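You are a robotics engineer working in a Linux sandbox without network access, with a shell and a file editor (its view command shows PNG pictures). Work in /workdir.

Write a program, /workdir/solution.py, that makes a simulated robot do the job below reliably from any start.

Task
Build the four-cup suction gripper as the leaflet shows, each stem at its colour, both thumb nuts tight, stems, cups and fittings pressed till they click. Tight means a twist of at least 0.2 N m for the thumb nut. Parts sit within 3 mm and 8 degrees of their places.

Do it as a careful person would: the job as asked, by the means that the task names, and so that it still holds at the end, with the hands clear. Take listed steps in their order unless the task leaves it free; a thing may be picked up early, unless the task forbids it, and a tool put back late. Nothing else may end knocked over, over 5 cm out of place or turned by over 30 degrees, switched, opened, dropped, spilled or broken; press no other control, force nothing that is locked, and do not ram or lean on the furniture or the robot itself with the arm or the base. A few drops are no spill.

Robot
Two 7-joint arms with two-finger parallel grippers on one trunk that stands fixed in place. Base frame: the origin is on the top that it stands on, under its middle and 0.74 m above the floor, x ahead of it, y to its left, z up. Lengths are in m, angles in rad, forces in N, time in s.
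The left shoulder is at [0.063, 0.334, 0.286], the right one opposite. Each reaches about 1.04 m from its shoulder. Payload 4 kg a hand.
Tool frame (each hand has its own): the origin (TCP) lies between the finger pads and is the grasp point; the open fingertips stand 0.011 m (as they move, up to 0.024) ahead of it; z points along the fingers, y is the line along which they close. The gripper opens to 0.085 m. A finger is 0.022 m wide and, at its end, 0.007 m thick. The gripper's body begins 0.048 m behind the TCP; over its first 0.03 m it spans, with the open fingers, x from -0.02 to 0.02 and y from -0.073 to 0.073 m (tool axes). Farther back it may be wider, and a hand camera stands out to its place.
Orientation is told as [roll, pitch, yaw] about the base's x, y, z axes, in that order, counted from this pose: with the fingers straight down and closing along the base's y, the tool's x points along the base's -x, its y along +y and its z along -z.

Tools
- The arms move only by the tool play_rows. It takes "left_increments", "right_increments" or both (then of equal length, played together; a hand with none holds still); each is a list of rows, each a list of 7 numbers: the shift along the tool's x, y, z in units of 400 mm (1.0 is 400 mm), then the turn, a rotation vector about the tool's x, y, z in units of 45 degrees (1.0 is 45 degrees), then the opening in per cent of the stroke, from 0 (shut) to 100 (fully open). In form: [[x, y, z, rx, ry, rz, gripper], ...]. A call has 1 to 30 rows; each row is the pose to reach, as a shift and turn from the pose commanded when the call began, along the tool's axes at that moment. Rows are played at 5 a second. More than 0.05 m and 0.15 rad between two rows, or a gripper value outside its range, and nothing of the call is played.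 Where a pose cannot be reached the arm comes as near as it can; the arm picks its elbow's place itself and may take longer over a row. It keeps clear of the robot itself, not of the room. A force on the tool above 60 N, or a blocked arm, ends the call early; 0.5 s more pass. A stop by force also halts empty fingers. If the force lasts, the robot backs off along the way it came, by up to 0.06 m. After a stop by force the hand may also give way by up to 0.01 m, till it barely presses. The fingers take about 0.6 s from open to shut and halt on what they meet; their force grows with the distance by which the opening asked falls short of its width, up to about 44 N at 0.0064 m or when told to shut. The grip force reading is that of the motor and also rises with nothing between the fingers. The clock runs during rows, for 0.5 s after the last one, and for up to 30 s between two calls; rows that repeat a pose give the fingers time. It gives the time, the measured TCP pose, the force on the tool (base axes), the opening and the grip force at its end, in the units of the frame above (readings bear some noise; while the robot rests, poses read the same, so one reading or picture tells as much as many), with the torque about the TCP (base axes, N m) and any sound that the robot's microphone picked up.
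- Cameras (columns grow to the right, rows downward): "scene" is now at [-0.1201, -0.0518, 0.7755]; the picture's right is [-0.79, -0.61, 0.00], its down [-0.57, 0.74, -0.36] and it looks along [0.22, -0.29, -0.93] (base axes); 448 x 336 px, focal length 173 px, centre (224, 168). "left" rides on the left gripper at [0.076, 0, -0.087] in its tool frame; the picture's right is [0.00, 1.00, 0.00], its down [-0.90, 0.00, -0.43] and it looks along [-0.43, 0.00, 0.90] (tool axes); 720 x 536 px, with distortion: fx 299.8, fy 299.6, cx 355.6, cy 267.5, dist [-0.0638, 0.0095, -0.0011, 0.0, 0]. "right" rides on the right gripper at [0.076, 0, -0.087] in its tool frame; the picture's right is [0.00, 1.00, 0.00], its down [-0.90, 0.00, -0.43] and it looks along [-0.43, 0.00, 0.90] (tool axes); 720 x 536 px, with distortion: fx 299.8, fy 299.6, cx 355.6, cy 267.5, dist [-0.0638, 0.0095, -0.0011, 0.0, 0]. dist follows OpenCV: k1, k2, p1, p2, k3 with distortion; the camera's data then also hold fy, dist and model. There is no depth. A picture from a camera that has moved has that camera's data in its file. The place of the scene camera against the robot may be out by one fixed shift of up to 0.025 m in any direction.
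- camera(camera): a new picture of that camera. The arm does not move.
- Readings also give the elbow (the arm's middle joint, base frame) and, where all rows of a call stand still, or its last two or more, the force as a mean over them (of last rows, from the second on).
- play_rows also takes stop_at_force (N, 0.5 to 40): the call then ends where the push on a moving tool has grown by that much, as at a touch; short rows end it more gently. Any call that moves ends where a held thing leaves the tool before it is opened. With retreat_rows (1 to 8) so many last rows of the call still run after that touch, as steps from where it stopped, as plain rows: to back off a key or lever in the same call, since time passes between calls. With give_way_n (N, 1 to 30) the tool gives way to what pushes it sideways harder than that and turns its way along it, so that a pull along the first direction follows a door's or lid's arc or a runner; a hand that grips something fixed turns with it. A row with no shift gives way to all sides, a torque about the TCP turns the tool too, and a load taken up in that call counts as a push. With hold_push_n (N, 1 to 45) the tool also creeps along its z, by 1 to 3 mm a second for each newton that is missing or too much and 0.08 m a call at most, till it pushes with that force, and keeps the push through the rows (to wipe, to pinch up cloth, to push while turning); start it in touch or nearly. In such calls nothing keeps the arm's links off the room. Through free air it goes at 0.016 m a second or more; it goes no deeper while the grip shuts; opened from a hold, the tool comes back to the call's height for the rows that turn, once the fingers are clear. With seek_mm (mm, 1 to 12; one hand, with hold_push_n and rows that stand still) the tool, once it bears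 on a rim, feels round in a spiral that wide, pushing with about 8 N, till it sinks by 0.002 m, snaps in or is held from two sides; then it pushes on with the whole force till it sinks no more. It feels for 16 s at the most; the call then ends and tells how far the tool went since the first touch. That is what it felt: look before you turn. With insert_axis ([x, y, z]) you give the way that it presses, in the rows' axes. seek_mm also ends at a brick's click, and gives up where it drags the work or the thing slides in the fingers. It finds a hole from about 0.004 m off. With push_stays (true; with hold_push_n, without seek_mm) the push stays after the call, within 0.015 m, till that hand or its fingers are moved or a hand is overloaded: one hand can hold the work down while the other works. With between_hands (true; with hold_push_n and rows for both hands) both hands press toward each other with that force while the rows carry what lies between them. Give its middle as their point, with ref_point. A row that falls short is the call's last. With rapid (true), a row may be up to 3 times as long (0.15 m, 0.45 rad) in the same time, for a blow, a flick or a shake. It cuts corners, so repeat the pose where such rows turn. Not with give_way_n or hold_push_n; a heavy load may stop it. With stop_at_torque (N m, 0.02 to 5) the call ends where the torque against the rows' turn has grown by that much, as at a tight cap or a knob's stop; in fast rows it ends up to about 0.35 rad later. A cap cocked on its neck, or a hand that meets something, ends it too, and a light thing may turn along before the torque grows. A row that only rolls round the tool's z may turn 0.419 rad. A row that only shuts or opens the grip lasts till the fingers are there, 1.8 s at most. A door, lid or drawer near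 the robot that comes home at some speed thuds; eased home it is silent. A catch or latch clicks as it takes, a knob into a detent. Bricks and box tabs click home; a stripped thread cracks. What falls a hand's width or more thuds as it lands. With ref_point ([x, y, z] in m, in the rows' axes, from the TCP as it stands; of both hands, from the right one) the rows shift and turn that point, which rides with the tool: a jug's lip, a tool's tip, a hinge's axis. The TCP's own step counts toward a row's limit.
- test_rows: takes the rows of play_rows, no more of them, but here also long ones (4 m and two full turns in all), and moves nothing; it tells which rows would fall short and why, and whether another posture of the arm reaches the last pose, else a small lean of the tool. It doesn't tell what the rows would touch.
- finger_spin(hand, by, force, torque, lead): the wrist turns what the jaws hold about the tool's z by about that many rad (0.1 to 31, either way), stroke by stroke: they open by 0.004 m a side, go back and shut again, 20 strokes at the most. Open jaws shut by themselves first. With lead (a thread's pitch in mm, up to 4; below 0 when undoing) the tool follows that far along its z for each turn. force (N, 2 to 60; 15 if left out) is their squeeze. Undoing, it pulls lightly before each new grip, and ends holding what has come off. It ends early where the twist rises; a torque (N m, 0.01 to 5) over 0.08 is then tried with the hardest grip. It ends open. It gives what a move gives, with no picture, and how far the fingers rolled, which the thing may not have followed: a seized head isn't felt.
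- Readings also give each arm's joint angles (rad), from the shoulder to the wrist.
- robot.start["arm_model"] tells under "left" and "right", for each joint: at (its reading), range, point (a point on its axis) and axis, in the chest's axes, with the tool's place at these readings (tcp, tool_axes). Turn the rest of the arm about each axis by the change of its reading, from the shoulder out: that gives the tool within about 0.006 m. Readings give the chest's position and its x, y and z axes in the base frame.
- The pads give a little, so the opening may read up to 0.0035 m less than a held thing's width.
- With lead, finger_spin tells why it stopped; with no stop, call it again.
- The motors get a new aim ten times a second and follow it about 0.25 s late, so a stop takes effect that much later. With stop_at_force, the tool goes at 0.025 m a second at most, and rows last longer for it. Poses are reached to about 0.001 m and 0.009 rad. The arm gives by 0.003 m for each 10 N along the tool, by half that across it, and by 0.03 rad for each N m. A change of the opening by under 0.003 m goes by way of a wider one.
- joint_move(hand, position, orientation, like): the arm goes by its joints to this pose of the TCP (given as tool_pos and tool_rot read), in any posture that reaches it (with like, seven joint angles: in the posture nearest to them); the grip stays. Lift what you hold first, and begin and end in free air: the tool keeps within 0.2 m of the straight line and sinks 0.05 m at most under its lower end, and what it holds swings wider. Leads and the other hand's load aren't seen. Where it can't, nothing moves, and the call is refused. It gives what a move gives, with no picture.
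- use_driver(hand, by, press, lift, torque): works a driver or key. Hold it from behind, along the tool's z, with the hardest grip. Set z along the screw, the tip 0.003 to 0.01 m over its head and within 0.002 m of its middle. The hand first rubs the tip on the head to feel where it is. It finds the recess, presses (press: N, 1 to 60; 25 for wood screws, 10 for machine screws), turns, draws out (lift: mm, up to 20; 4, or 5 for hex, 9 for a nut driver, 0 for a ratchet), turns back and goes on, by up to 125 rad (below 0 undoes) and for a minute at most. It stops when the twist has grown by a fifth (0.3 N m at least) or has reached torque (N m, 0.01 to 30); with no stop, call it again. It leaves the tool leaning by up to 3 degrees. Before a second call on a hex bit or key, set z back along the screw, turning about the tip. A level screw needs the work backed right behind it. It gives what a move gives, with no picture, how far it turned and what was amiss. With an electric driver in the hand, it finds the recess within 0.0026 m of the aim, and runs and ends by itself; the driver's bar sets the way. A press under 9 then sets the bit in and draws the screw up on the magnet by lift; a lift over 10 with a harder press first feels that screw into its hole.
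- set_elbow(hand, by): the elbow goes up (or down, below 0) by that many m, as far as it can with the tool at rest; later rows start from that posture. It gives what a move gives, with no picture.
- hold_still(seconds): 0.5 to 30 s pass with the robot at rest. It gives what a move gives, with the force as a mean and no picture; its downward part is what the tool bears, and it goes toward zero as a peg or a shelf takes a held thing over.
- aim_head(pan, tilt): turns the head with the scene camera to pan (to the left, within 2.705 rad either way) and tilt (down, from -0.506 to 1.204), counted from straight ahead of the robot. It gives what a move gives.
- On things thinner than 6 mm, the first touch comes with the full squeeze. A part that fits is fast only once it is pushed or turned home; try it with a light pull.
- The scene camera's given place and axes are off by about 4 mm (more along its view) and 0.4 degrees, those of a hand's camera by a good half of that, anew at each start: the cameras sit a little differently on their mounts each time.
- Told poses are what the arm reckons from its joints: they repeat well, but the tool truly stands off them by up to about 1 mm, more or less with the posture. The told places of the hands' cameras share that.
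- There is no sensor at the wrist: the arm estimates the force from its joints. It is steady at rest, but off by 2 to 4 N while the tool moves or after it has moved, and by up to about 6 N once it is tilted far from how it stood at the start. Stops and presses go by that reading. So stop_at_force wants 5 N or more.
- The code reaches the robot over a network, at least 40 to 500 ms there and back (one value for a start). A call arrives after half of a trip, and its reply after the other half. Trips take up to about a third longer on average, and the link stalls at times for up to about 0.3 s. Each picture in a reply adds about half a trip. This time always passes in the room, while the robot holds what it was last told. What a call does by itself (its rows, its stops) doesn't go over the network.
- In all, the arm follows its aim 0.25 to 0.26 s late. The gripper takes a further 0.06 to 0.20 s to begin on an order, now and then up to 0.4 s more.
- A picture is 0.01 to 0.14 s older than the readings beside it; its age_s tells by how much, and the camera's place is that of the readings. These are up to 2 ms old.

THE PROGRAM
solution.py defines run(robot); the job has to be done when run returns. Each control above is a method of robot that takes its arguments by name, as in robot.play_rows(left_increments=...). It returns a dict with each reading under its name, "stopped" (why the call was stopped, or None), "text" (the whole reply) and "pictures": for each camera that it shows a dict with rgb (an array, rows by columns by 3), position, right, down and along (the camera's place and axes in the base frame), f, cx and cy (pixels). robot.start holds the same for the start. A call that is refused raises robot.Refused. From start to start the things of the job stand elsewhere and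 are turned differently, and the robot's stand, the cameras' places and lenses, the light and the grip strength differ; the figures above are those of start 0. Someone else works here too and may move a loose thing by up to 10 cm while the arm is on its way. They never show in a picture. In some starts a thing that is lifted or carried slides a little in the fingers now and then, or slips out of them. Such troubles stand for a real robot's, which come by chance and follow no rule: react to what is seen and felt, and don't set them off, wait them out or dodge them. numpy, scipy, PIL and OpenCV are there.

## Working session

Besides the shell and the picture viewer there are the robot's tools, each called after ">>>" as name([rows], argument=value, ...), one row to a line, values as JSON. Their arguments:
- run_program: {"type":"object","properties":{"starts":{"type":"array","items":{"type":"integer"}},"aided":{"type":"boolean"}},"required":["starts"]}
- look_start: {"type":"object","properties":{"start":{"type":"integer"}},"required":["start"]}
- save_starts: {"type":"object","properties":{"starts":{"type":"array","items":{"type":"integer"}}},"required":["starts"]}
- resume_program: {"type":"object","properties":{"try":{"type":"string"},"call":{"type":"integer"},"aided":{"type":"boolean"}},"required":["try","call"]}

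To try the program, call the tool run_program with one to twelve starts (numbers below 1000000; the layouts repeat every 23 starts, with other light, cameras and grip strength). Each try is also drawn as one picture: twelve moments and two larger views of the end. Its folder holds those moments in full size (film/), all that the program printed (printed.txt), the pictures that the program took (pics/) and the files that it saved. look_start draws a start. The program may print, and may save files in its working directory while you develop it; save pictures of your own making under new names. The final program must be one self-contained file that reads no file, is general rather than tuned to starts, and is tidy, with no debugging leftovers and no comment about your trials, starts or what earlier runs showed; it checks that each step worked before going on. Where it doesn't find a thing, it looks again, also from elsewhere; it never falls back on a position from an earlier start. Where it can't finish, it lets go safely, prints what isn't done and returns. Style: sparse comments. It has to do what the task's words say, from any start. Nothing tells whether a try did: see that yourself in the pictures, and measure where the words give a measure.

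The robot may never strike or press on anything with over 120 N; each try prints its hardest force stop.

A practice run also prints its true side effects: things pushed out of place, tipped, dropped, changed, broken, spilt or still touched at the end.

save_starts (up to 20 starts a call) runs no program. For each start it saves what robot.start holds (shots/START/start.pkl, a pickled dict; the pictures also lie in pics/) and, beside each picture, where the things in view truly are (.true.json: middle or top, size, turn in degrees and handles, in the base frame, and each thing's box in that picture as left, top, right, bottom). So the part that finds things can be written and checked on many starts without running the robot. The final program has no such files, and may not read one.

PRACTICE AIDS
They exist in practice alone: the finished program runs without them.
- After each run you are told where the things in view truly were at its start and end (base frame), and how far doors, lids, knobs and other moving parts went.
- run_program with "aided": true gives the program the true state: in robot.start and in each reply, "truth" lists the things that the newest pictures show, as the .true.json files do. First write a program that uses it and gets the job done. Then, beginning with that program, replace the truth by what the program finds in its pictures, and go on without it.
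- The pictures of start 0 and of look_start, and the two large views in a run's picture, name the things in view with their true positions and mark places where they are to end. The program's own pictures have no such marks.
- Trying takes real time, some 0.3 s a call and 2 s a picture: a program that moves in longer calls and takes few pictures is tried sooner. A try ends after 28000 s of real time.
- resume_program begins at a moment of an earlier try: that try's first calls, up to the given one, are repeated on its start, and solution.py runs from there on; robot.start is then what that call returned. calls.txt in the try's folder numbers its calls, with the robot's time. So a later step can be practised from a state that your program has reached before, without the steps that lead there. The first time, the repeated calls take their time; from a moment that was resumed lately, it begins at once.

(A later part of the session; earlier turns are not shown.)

```bash
cd /workdir && wc -l src/*.py && cat src/a_geom.py src/b_shot.py src/c_fit.py
```

```text
  111 src/a_geom.py
  118 src/b_shot.py
  191 src/c_fit.py
  112 src/d_kit.py
  153 src/e_arm.py
  147 src/f_find.py
  207 src/g_room.py
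  205 src/h_hand.py
  448 src/i_job.py
 1692 total
"""Builds the four-cup suction gripper in the order of its leaflet."""
import itertools
import re
from dataclasses import dataclass, field
from functools import cached_property, lru_cache

import cv2
import numpy as np
from scipy import ndimage
from scipy.spatial.transform import Rotation

MM = 0.001
DEG = np.pi / 180
UP = np.array([0.0, 0.0, 1.0])


class Mishap(Exception):
    """An attempt went wrong and can be made again."""


class Trouble(Exception):
    """The job cannot go on."""


# ---------------------------------------------------------------- poses (4 x 4)

def frame(position=(0, 0, 0), rotvec=(0, 0, 0)):
    pose = np.eye(4)
    pose[:3, :3] = cv2.Rodrigues(np.array(rotvec, float))[0]
    pose[:3, 3] = position
    return pose


def flat(x, y, z=0.0, yaw=0.0):
    return frame((x, y, z), (0, 0, yaw))


def tool_at(position, yaw, pitch=0.0, roll=0.0):
    pose = frame(position)
    pose[:3, :3] = Rotation.from_euler("xyz", (roll, pitch, yaw)).as_matrix() @ np.diag([-1.0, 1, -1])
    return pose


def inverse(pose):
    out = np.eye(4)
    out[:3, :3] = pose[:3, :3].T
    out[:3, 3] = -pose[:3, :3].T @ pose[:3, 3]
    return out


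def apply(pose, points):
    return np.asarray(points, float) @ pose[:3, :3].T + pose[:3, 3]


def shifted(pose, shift):
    return frame(shift) @ pose


def raised(pose, height):
    return shifted(pose, UP * height)


def at_height(pose, z):
    return raised(pose, z - pose[2, 3])


def backed(tool, distance):
    return tool @ frame((0, 0, -distance))


def rotvec_of(pose):
    return Rotation.from_matrix(pose[:3, :3]).as_rotvec()


def yaw_of(pose):
    return np.arctan2(-pose[0, 1], pose[1, 1])


def wrap(angle):
    return (angle + np.pi) % (2 * np.pi) - np.pi


def norm(vector):
    return float(np.linalg.norm(vector))


def unit(vectors):
    return vectors / (np.linalg.norm(vectors, axis=-1, keepdims=True) + 1e-12)


def ramp(values, low, high):
    return np.clip((values - low) / (high - low), 0, 1)


def tilt_of(pose):
    return np.arccos(np.clip(pose[2, 2], -1, 1))


def nudged(pose, pivot, values):
    """The pose shifted by values[:3] and turned by values[3:] about a point of its own, along the outer axes."""
    point = apply(pose, pivot)
    return frame(point + values[:3], values[3:]) @ shifted(pose, -point)


def apart(a, b):
    return norm(a[:3, 3] - b[:3, 3])


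def apart_flat(a, b):
    return norm(a[:2, 3] - b[:2, 3])


# ---------------------------------------------------------------- pictures

# hue and its leeway in degrees, least saturation
COLOURS = {"red": (0, 9, 0.45), "orange": (16, 10, 0.45), "brass": (40, 11, 0.28), "yellow": (48, 9, 0.55),
           "green": (139, 13, 0.4), "teal": (164, 11, 0.42), "blue": (222, 9, 0.55), "purple": (270, 22, 0.28),
           "slate": (208, 12, 0.25), "vivid": (0, 180, 0.45)}
FAINT_EDGE, CLEAR_EDGE = 0.02, 0.07


class Shot:
    """A hand camera's picture together with the tool pose that it was taken from."""

    def __init__(self, picture, eye, tool, opening):
        self.eye, self.tool, self.opening = eye, tool, opening
        self.rgb = np.asarray(picture["rgb"])[..., :3].astype(np.float32)
        self.focal = np.array([picture["f"], picture.get("fy", picture["f"])])
        self.centre = np.array([picture["cx"], picture["cy"]]) - 0.5
        self.dist = np.array(picture.get("dist", np.zeros(5)), float)
        self.size = np.array(self.rgb.shape[1::-1])
        self.smooth = cv2.GaussianBlur(self.rgb, (0, 0), 0.8)
        level = 25 + cv2.GaussianBlur(self.rgb.mean(2), (0, 0), 12)[..., None]
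        self.slope = [cv2.Sobel(self.smooth, -1, dx, 1 - dx, scale=1 / 8) / level for dx in (1, 0)]
        self.free = self.beside_fingers()

    def beside_fingers(self):
        free = np.ones(self.rgb.shape[:2], np.float32)
        half, tip = self.opening / 2, finger_reach(self.opening)
        pad = [(x, half + y, tip + z) for x in (-0.012, 0.012)
               for y, z in ((-0.0005, 0.001), (0.009, 0.001), (0.015, -0.015), (0.016, -0.04), (0, -0.04))]
        link = [(x, half + y, tip + z) for x in (-0.014, 0.016)
                for y, z in ((0.003, -0.040), (0.031, -0.044), (0.08, -0.065), (0.0, -0.07))]
        for corners, side in itertools.product((pad, link), (1, -1)):
            pixels = self.project(np.array(corners) * (1, side, 1), self.eye.mount)
            cv2.fillConvexPoly(free, cv2.convexHull(pixels.round().astype(np.int32)), 0)
        palm = int(self.project((0.0, 0.0, -0.045), self.eye.mount)[1])
        free[:4] = free[palm:] = free[:, :4] = free[:, -4:] = 0
        return free

    @cached_property
    def hsv(self):
        """Hue, saturation and value, taking the pale table top as white."""
        value = self.smooth.max(2)
        pale = (self.smooth.min(2) > 0.72 * value) & (value > 0.6 * np.percentile(value, 95))
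        white = np.median(self.smooth[pale], 0) if pale.sum() > 500 else np.percentile(value, 95) + 1
        return cv2.split(cv2.cvtColor((self.smooth / white).astype(np.float32), cv2.COLOR_RGB2HSV))

    def coloured(self, colour):
        hue, saturation, value = self.hsv
        if colour == "pale":
            return ramp(saturation, 0.26, 0.16) * ramp(value, 0.3, 0.5)
        if colour == "dark":
            return ramp(saturation, 0.35, 0.25) * ramp(value, 0.65, 0.5)
        middle, leeway, least = COLOURS[colour]
        return (ramp(abs((hue - middle + 180) % 360 - 180), leeway + 4, leeway - 2)
                * ramp(saturation, least - 0.08, least + 0.04) * ramp(value, 0.1, 0.2))

    def edge_field(self, blur):
        """Thinned edges as vectors of twice their angle, spread by blur pixels."""
        x, y = self.slope
        xx, yy, xy = (x * x).sum(2), (y * y).sum(2), (x * y).sum(2)
        strength = np.sqrt(xx + yy)
        weight = ramp(strength, FAINT_EDGE, CLEAR_EDGE) * (strength > 0.8 * cv2.dilate(strength, None)) * self.free
        vectors = np.dstack([xx - yy, 2 * xy]) * (weight / (xx + yy + 1e-9))[..., None]
        return cv2.GaussianBlur(vectors, (0, 0), blur) * 1.3 * blur

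    @property
    def camera(self):
        return self.tool @ self.eye.mount

    def project(self, points, camera=None):
        local = apply(inverse(self.camera if camera is None else camera), points)
        depth = np.maximum(local[..., 2], 1e-3)
        x, y = local[..., 0] / depth, local[..., 1] / depth
        k1, k2, p1, p2, k3 = self.dist
        r2 = np.minimum(x * x + y * y, 4.0)
        radial = 1 + r2 * (k1 + r2 * (k2 + r2 * k3))
        u = x * radial + 2 * p1 * x * y + p2 * (r2 + 2 * x * x)
        v = y * radial + p1 * (r2 + 2 * y * y) + 2 * p2 * x * y
        return np.stack([u, v], -1) * self.focal + self.centre

    def rays(self, pixels):
        seen = (np.asarray(pixels, float).reshape(-1, 1, 2) - self.centre) / self.focal
        plane = cv2.undistortPointsIter(seen, np.eye(3), self.dist, None, None, (1, 20, 0))[:, 0]
        return np.c_[plane, np.ones(len(plane))] @ self.camera[:3, :3].T

    def on_level(self, pixels, z):
        rays, origin = self.rays(pixels), self.camera[:3, 3]
        return origin + rays * ((z - origin[2]) / np.minimum(rays[:, 2:], -1e-3))


class Eye:
    """Where a hand camera sits on its tool: as told, and as calibrated."""

    def __init__(self, picture, tool):
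        self.told = inverse(tool) @ camera_pose(picture)
        self.mount = self.told.copy()


def finger_reach(opening):
    """How far the fingertips stand ahead of the TCP."""
    return np.sqrt(0.0572 ** 2 - (opening / 2 - 0.0053) ** 2) - 0.033


def camera_pose(picture):
    pose = frame(picture["position"])
    axes = np.column_stack([picture[key] for key in ("right", "down", "along")])
    pose[:3, :3] = Rotation.from_matrix(axes).as_matrix()
    return pose


def sample(image, pixels):
    """Bilinear lookup; zero outside the image."""
    grid = np.clip(pixels, -9, 9999).astype(np.float32).reshape(-1, 2)
    padded = np.r_[grid, np.zeros((-len(grid) % 512 or 512, 2), np.float32)].reshape(-1, 512, 2)
    values = cv2.remap(image, padded, None, cv2.INTER_LINEAR)
    return values.reshape((-1,) + image.shape[2:])[:len(grid)].reshape(pixels.shape[:-1] + image.shape[2:])


# ---------------------------------------------------------------- edge models

ELEVATIONS = np.arange(-85, 90, 10) * DEG
RANDOM = np.random.default_rng(0)


def some(rows, count):
    return rows[np.resize(RANDOM.permutation(len(rows)), count)]


class Shape:
    """The edges, solids and colours of a thing in its own frame, given in mm."""

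    def __init__(self):
        self.points, self.tangents = np.zeros((0, 3)), np.zeros((0, 3))
        self.skin, self.colours = np.zeros((0, 3)), np.zeros(0, object)
        self.cones, self.boxes, self.profiles = [], [], []

    def edge(self, points, tangents):
        self.points = np.r_[self.points, points * MM]
        self.tangents = np.r_[self.tangents, np.broadcast_to(tangents, points.shape)]
        return self

    def ring(self, radius, z, x=0.0):
        angle = np.linspace(0, 2 * np.pi, int(10 + 2.7 * radius), endpoint=False)
        cos, sin = np.cos(angle), np.sin(angle)
        return self.edge(np.c_[x + radius * cos, radius * sin, z + 0 * cos], np.c_[-sin, cos, 0 * cos])

    def rectangle(self, length, width, z, x=0.0, y=0.0, spacing=4.1):
        corners = np.array([(x + i * length / 2, y + j * width / 2, z) for i, j in ((1, 1), (-1, 1), (-1, -1), (1, -1))])
        for a, b in zip(corners, np.roll(corners, 1, 0)):
            count = int(norm(b - a) / spacing) + 1
            self.edge(a + np.outer((np.arange(count) + 1) / (count + 1), b - a), (b - a) / norm(b - a))
        return self

    def cover(self, points, colour):
        self.skin = np.r_[self.skin, np.array(points) * MM]
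        self.colours = np.r_[self.colours, [colour] * len(points)]

    def box(self, length, width, foot, top, colour, x=0.0, y=0.0, spacing=4.1):
        self.boxes.append(np.array([(x, y, (foot + top) / 2), (length / 2, width / 2, (top - foot) / 2)]) * MM)
        along, across = (np.linspace(-size / 2, size / 2, int(size / 1.4) + 2) for size in (length, width))
        self.cover(list(itertools.product(x + along, y + across, [top])), colour)
        return self.rectangle(length, width, top, x, y, spacing)

    def turned(self, profile, colour="", x=0.0):
        """A solid of revolution from (radius, z) pairs, foot first; only its outline counts as an edge."""
        profile = np.array(profile, float)
        self.profiles.append((x * MM, profile * MM))
        closed = np.r_[profile[:1] * (0, 1), profile, profile[-1:] * (0, 1)]
        for a, b in zip(closed, closed[1:]):
            count = int((b[1] - a[1]) / 1.3)
            self.cones += [(x * MM, *((a + (b - a) * (k + 0.5) / count) * MM), (b[0] - a[0]) / (b[1] - a[1]))
                           for k in range(count)]
            self.cover([(x + radius * np.cos(angle), radius * np.sin(angle), z)
                        for radius, z in np.linspace(a, b, int(norm(b - a) / 1.4) + 2)
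                        for angle in np.linspace(0, 2 * np.pi, int(4.5 * radius) + 1, endpoint=False)], colour)
        return self

    @property
    def round(self):
        return not self.boxes

    @cached_property
    def middle(self):
        return UP * self.skin[:, 2].max() / 2

    @cached_property
    def radius(self):
        return np.linalg.norm(self.skin - self.middle, axis=1).max()

    @cached_property
    def aspects(self):
        """For each elevation of the eye: samples of the edges in sight, and of each colour with its weight."""
        edges, patches = [], {colour: [] for colour in sorted(set(self.colours) - {""})}
        for elevation in ELEVATIONS if self.round else ELEVATIONS[-1:]:
            eye = self.middle + 0.25 * np.array([np.cos(elevation), 0, np.sin(elevation)])
            points, tangents = self.contour(eye)
            edges.append(some(np.c_[points, tangents][~self.hides(points, eye)], 36 if self.round else 120))
            for colour, samples in patches.items():
                skin = some(self.skin[self.colours == colour], 300)
                seen = skin[~self.hides(skin, eye)]
                weight = np.sqrt(len(seen) * np.mean(self.colours == colour))
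                samples.append(np.c_[some(seen if len(seen) else skin, 18), np.full(18, weight)])
        return np.array(edges, np.float32), {colour: np.array(patch, np.float32) for colour, patch in patches.items()}

    def contour(self, eye):
        if not self.cones:
            return self.points, self.tangents
        x, radius, z, slope = np.array(self.cones * 2).T
        side = np.repeat((1, -1), len(self.cones))
        grazing = (radius + slope * (eye[2] - z)) / np.hypot(eye[0] - x, eye[1] + 1e-9)
        angle = np.arctan2(eye[1], eye[0] - x) + side * np.arccos(np.clip(grazing, -1, 1))
        radius = np.where(abs(grazing) < 1, radius, 0)
        cos, sin = np.cos(angle), np.sin(angle)
        return (np.r_[self.points, np.c_[x + radius * cos, radius * sin, z]],
                np.r_[self.tangents, np.c_[slope * cos, slope * sin, 1 + 0 * z]])

    def contains(self, points, margin):
        inside = np.zeros(points.shape[:-1], bool)
        for middle, half in self.boxes:
            inside |= (abs(points - middle) < half + margin).all(-1)
        for x, profile in self.profiles:
            z = points[..., 2]
            radius = np.interp(z, profile[:, 1], profile[:, 0])
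            inside |= ((np.hypot(points[..., 0] - x, points[..., 1]) < radius + margin)
                       & (z > profile[0, 1] - margin) & (z < profile[-1, 1] + margin))
        return inside

    def hides(self, points, eye, margin=-0.15 * MM):
        towards = unit(eye - points)
        steps = np.r_[0.6:6:0.9, 6:100:2.0] * MM
        return self.contains(points[:, None] + towards[:, None] * steps[:, None], margin).any(1)


@dataclass
class Sight:
    """One shape at a supposed pose in one picture; others are the (shape, pose) that may hide it."""
    shot: Shot
    shape: Shape
    pose: np.ndarray
    others: tuple = ()
    camera: np.ndarray = None

    def __post_init__(self):
        if self.camera is None:
            self.camera = self.shot.camera
        self.eye = apply(inverse(self.pose), self.camera[:3, 3])
        self.points, self.tangents = self.shape.contour(self.eye)
        self.pixels = self.shot.project(apply(self.pose, self.points), self.camera)

    def normals(self):
        along = self.shot.project(apply(self.pose, self.points + 1e-4 * self.tangents), self.camera) - self.pixels
        return unit(along[:, ::-1] * (1, -1))

    def visible(self):
        index = np.flatnonzero(sample(self.shot.free, self.pixels) > 0.99)
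        index = index[~self.shape.hides(self.points[index], self.eye)]
        for shape, pose in self.others:
            into = inverse(pose) @ self.pose
            index = index[~shape.hides(apply(into, self.points[index]), apply(into, self.eye), 0)]
        return index

    def edges(self, index, reach):
        """For each model point: its normal, the distance to the likeliest edge along it, and that edge's weight."""
        normals = self.normals()[index]
        offsets = np.arange(-reach - 0.5, reach + 0.6, 0.5)
        pixels = self.pixels[index, None] + normals[:, None] * offsets[:, None]
        strength = edge_strength(self.shot, pixels, normals[:, None])
        before, middle, after = strength[:, :-2], strength[:, 1:-1], strength[:, 2:]
        peak = (middle >= before) & (middle > after) & (sample(self.shot.free, pixels[:, 1:-1]) > 0.99)
        merit = peak * np.sqrt(middle) * np.exp(-0.7 * (offsets[1:-1] / reach) ** 2)
        best = (np.arange(len(index)), merit.argmax(1))
        a, b, c = before[best], middle[best], after[best]
        distance = offsets[1:-1][best[1]] + 0.25 * np.clip((a - c) / np.minimum(a - 2 * b + c, -1e-9), -1, 1)
        return normals, distance, peak[best] * ramp(b, FAINT_EDGE, CLEAR_EDGE)


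def edge_strength(shot, pixels, normals):
    across = sample(shot.slope[0], pixels) * normals[..., :1] + sample(shot.slope[1], pixels) * normals[..., 1:]
    return np.linalg.norm(across, axis=-1)


def fit(scene, spread, reaches=(5, 3, 2, 1.5, 1.5), start=None):
    """Finds the parameters that lay the sights of scene(parameters) on the pictures' edges.

    spread is how far each parameter is expected from zero. Returns them with the share of edge points that agree.
    """
    spread = np.array(spread, float)
    values = np.zeros(len(spread)) if start is None else np.array(start, float)
    for reach in reaches:
        sights = scene(values)
        indices = [sight.visible() for sight in sights]
        if sum(map(len, indices)) < 10:
            return values, 0.0
        normals, distance, weight = map(np.concatenate, zip(*(s.edges(i, reach) for s, i in zip(sights, indices))))

        def across(others):
            return (np.concatenate([s.pixels[i] for s, i in zip(others, indices)]) * normals).sum(1)

        jacobian = np.column_stack([across(scene(values + 1e-5 * axis)) - across(sights)
                                    for axis in np.eye(len(values))]) / 1e-5
        step, prior = np.zeros(len(values)), 1 / spread ** 2
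        for scale in np.geomspace(reach, max(reach / 5, 0.5), 5):
            trust = weight / (1 + ((distance - jacobian @ step) / scale) ** 2) ** 2
            step = np.linalg.solve(jacobian.T * trust @ jacobian + np.diag(prior),
                                   jacobian.T @ (trust * distance) - prior * values)
        values = values + step
    return values, float(np.mean(weight * (abs(distance - jacobian @ step) < 1.0)))
```

```bash
cd /workdir && cat src/d_kit.py src/e_arm.py
```

```text
# ---------------------------------------------------------------- the kit (mm; x runs from AIR IN to EXHAUST)

PORTS = (-96, -32, 32, 96)
STUDS = (-64, 64)
AIR_IN, EXHAUST = -128, 128
FLANGE_TOP, BODY_TOP, GASKET_TOP, PLATE_TOP = 8, 34, 38, 48
THREAD_TOP, STUD_TOP, BARB_TOP = 54, 61, 92.5
BODY_WIDTH, POCKET_DEPTH = 54, 14
BOARD_TOP, RACK_TOP = 8, 20
SPIGOT, CUP_HEIGHT, THREAD_PITCH = 9, 34, 1
MARK_Y = -18


def body_shape():
    shape = Shape().box(284, BODY_WIDTH, 0, BODY_TOP, "pale").box(283, 103, 0, FLANGE_TOP, "", spacing=8.2)
    for x in PORTS:
        shape.ring(10, BODY_TOP, x)
    for x in (AIR_IN, EXHAUST):
        shape.ring(5.25, BODY_TOP, x)
    for x in STUDS:
        shape.turned([(3, BODY_TOP), (3, STUD_TOP - 1)], x=x).ring(3, STUD_TOP - 1, x)
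    return shape


def board_shape(racks, pegs=()):
    shape = Shape().box(260, 240, 0, BOARD_TOP, "slate", spacing=8.2)
    for length, width, x, y in racks:
        shape.box(length, width, BOARD_TOP, RACK_TOP, "pale", x, y, spacing=8.2)
    for x in pegs:
        shape.box(5, 5, BOARD_TOP, RACK_TOP, "", x, 8, spacing=8.2)
    return shape


def sheet_shape(thickness, port_radius, colour):
    shape = Shape().box(228, 52, 0, thickness, colour)
    for x in (0, *PORTS):
        shape.ring(port_radius, thickness, x)
    for x in STUDS:
        shape.ring(3.4, thickness, x)
    return shape


def plate_shape():
    shape = sheet_shape(10, 5.1, "dark")
    for x in PORTS:
        shape.box(25.3, 12.3, 9, 10.2, "vivid", x, MARK_Y, spacing=2.3)
    return shape


def round_shape(sections, rings):
    shape = Shape()
    for colour, profile in sections:
        shape.turned(profile, colour)
    for radius, z in rings:
        shape.ring(radius, z)
    return shape


def fitting_shape(sections, rings):
    return round_shape([("", [(4, 0), (4.8, 0.9), (4.8, SPIGOT + 0.4)])] + sections, [(4.8, 0.7)] + rings)


@dataclass(frozen=True, eq=False)
class Kind:
    name: str
    shape: Shape
    width: float    # where the fingers hold it
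    tips: float     # height of the fingertips over its foot
    stands: float   # height of its foot in the kit,
    entry: float    # where it meets the rim of its place,
    lowered: float  # where the hand has brought it in far enough,
    seated: float   # and in the finished gripper
    soft: bool = False


def fitting(name, sections, rings, width, tips, surface):
    spigot = ("", [(4, 0), (4.8, 0.9), (4.8, SPIGOT + 0.4)])
    seated = surface - SPIGOT + 0.7
    return Kind(name, round_shape([spigot] + sections, [(4.8, 0.7)] + rings), width, tips,
                RACK_TOP - SPIGOT, surface, seated + 1.5, seated)


BODY = body_shape()
SHEET_BOARD = board_shape([(10, 142, x, 47) for x in (-80, 80)])
RACK_BOARD = board_shape([(180, 24, 0, -65), (220, 24, 0, 80)], pegs=(-90, -30, 30, 90))
PLUG = Kind("filter plug", round_shape(
    [("pale", [(8, 0), (8.9, 0.8), (8.9, 13.2), (8, 14)])], [(8.9, 0.7), (8.9, 13.3)]),
    18, 6.5, BOARD_TOP, BODY_TOP, BODY_TOP - 5.5, BODY_TOP - POCKET_DEPTH)
GASKET = Kind("gasket", sheet_shape(4, 5.95, "orange"), 52, -3, RACK_TOP, STUD_TOP, BODY_TOP + 4, BODY_TOP, soft=True)
PLATE = Kind("port plate", plate_shape(), 52, 0.5, RACK_TOP, STUD_TOP, GASKET_TOP + 1.5, GASKET_TOP + 0.4)
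NUT = Kind("thumb nut", round_shape(
    [("brass", [(7, 0), (7, 4), (12.1, 4), (12.1, 15)])], [(7, 0), (12.1, 4.2), (12.1, 14.9), (3.5, 15)]),
    25, 4, BOARD_TOP, STUD_TOP, THREAD_TOP + 0.5, PLATE_TOP)
COUPLER = fitting(
    "hose coupler",
    [("brass", [(8.6, 9), (8.6, 16)]), ("pale", [(8, 15.6), (8, 37.5)]), ("orange", [(7.5, 37.1), (7.5, 39.5)])],
    [(8, 16), (7.5, 39.5), (4, 39.5)], 16, 26, BODY_TOP)
SENSOR = fitting(
    "vacuum sensor", [("purple", [(10.3, 9), (10.3, 32.5)]), ("pale", [(3.8, 32.1), (3.8, 34.6)])],
    [(10.3, 9.2), (10.3, 32.5), (3.8, 34.6)], 21, 16, PLATE_TOP)
SILENCER = fitting(
    "brass silencer", [("brass", [(8.6, 9), (8.6, 15), (7.8, 15), (6.2, 42.2)])], [(6.2, 42.2)], 14.5, 26, BODY_TOP)
STEMS = {colour: fitting(
    f"{colour} stem", [(colour, [(7.9, 9), (7.9, 44.4)]), ("brass", [(3.4, 44), (3.4, 52)])],
    [(7.9, 9.3), (7.9, 44.4), (3.4, 52)], 16, 31, PLATE_TOP) for colour in ("red", "yellow", "green", "blue")}
CUP = Kind("bellows cup", round_shape(
    [("teal", [(8.2, 0), (8.2, 11), (13.3, 16), (10, 20), (14.3, 24), (11, 27.5), (17, CUP_HEIGHT)])],
    [(8.2, 0), (13.3, 16), (14.3, 24), (17, CUP_HEIGHT)]),
    34, 12, BOARD_TOP, BARB_TOP, BARB_TOP - 4, BARB_TOP - 8, soft=True)
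FITTINGS = (COUPLER, SENSOR, SILENCER, *STEMS.values())

# ---------------------------------------------------------------- arms

STROKE = 0.085
SCATTER = np.diag(np.repeat((0.4 * MM, 0.0015), 3) ** 2)
UPPER_ARM, FOREARM, HAND = 0.421, 0.314, 0.31


class Link:
    """The robot, its latest readings, and the clicks that it heard with the right hand's place at the time."""

    def __init__(self, robot):
        self.robot, self.state, self.sounds = robot, robot.start, []

    def call(self, name, **arguments):
        reply = getattr(self.robot, name)(**arguments)
        if "clock" in reply:
            self.state = reply
            self.sounds += [(sound, np.array(reply["right_tool_pos"]))
                            for sound in re.findall("snap|pop", reply.get("heard") or "")]
        return reply


def cut_short(reply):
    return bool(reply["stopped"]) or "out of reach" in reply["text"]


class Arm:
    def __init__(self, link, hand):
        self.link, self.hand = link, hand
        self.lose_aim()
        self.grip = STROKE
        self.shoulder = np.add(link.state["arm_model"][hand]["point"][1], link.state["chest position"])
        self.eye = Eye(link.state["pictures"][hand], self.pose)

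    def read(self, name):
        return self.link.state[f"{self.hand}_{name}"]

    @property
    def pose(self):
        roll, pitch, yaw = self.read("tool_rot")
        return tool_at(self.read("tool_pos"), yaw, pitch, roll)

    @property
    def opening(self):
        return self.read("opening")

    @property
    def force(self):
        return np.array(self.read("ft_force"))

    def play(self, poses, free=True, grip=None, **options):
        """One row for each pose; a new grip sets in once the hand is under way."""
        rows = []
        for number, pose in enumerate(poses):
            if grip is not None and number == min(3, len(poses) - 1):
                self.grip = grip
            step = inverse(self.aim) @ pose
            rows.append([*(step[:3, 3] / 0.4), *(rotvec_of(step) / (np.pi / 4)), 100 * ramp(self.grip, 0, STROKE)])
        reply = self.link.call("play_rows", **{f"{self.hand}_increments": np.array(rows).tolist()}, **options)
        if cut_short(reply) or "hold_push_n" in options:
            self.lose_aim()
        else:
            self.follow_aim(poses[-1], free)
        return reply

    def lose_aim(self):
        self.aim, self.doubt = self.pose, np.diag(np.repeat((2 * MM, 0.01), 3) ** 2)

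    def follow_aim(self, aim, free):
        """Rows count from the commanded pose, which is not told: filter it from the readings in free air."""
        lever = np.eye(6)
        lever[:3, 3:] = np.cross(np.eye(3), self.aim[:3, 3] - aim[:3, 3])
        self.aim, self.doubt = aim, lever @ self.doubt @ lever.T + SCATTER / 100
        if free:
            error = np.r_[self.pose[:3, 3] - aim[:3, 3], rotvec_of(self.pose @ inverse(aim))]
            weight = np.linalg.inv(self.doubt + SCATTER)
            if error @ weight @ error > 40:
                return self.lose_aim()
            change = self.doubt @ weight @ error
            self.doubt = self.doubt - self.doubt @ weight @ self.doubt
            self.aim = frame(aim[:3, 3] + change[:3], change[3:]) @ shifted(aim, -aim[:3, 3])

    def path(self, goals, step, turn=0.14):
        poses, here = [], self.aim
        for goal in goals:
            shift, spin = goal[:3, 3] - here[:3, 3], rotvec_of(inverse(here) @ goal)
            count = int(max(norm(shift) / step, norm(spin) / turn)) + 1
            poses += [shifted(here, shift * k) @ frame(rotvec=spin * k) for k in np.arange(1, count + 1) / count]
            here = goal
        return poses

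    def move(self, *goals, step=0.045, rest=0, **options):
        poses = self.path(goals, step) + [goals[-1]] * rest
        while len(poses) > 28:
            reply = self.play(poses[:24], **{**options, "free": False})
            poses = poses[24:]
            if cut_short(reply):
                return reply
        return self.play(poses, **options)

    def creep(self, goal, force, step=0.005):
        """Moves until the goal or a touch that holds up a second time. Returns how far it stayed short."""
        short = np.inf
        for _ in range(6):
            if not cut_short(self.move(goal, step=step, free=False, stop_at_force=force)):
                return 0.0
            before, short = short, apart(self.pose, goal)
            if short < 1.5 * MM or before - short < 1.5 * MM:
                break
        return short

    def posture(self, poses):
        """The wrist's distance from the shoulder, its bearing and its bend, and the hand's twist."""
        wrist = poses[..., :3, 3] - HAND * poses[..., :3, 2] - self.shoulder
        distance, out = np.linalg.norm(wrist, axis=-1), unit(wrist[..., :2])
        spread = (FOREARM ** 2 + distance ** 2 - UPPER_ARM ** 2) / (2 * FOREARM * distance)
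        forearm = np.arcsin(spread.clip(-1, 1)) + np.arcsin(wrist[..., 2] / distance)
        lean = np.arctan2((poses[..., :2, 2] * out).sum(-1), -poses[..., 2, 2])
        bearing = np.arctan2(out[..., 1], out[..., 0])
        heading = np.arctan2(poses[..., 1, 0] + poses[..., 0, 1], poses[..., 0, 0] - poses[..., 1, 1])
        return distance, bearing, forearm - lean, wrap(heading - bearing)

    def cramped(self, poses):
        distance, _, bend, _ = self.posture(poses)
        return (distance < 0.253) | (bend < 0.16)

    def reaches(self, poses):
        distance, bearing, bend, twist = self.posture(poses)
        return ~self.cramped(poses) & (distance < 0.71) & (abs(bearing) < 1.7) & (bend < 1.9) & (abs(twist) < 2.4)

    def within_reach(self, pose):
        out = unit((pose[:3, 3] - self.shoulder) * (1, 1, 0))
        while self.cramped(pose) and norm(pose[:3, 3] - self.shoulder) < 0.6:
            pose = shifted(pose, 2 * MM * out)
        return pose

    def route(self, goal, count=120):
        """Close-set poses from here to the goal that stay out of the shoulder's way and keep the hand untwisted."""
        ends = np.array([self.aim, goal])
        _, bearing, _, twist = self.posture(ends)
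        yaws = bearing + twist + np.pi
        numbers = [np.r_[end[:3, 3], rotvec_of(end @ inverse(tool_at((0, 0, 0), yaw))), yaw] for end, yaw in zip(ends, yaws)]
        between = [self.within_reach(frame(n[:3], n[3:6]) @ tool_at((0, 0, 0), n[6])) for n in np.linspace(*numbers, count)]
        return np.array([self.aim, *between[1:-1], goal])

    def set_grip(self, width):
        return self.play([self.aim], free=False, grip=width)

    def look(self):
        picture = self.link.call("camera", camera=self.hand)["pictures"][self.hand]
        return Shot(picture, self.eye, self.pose, self.opening)
```

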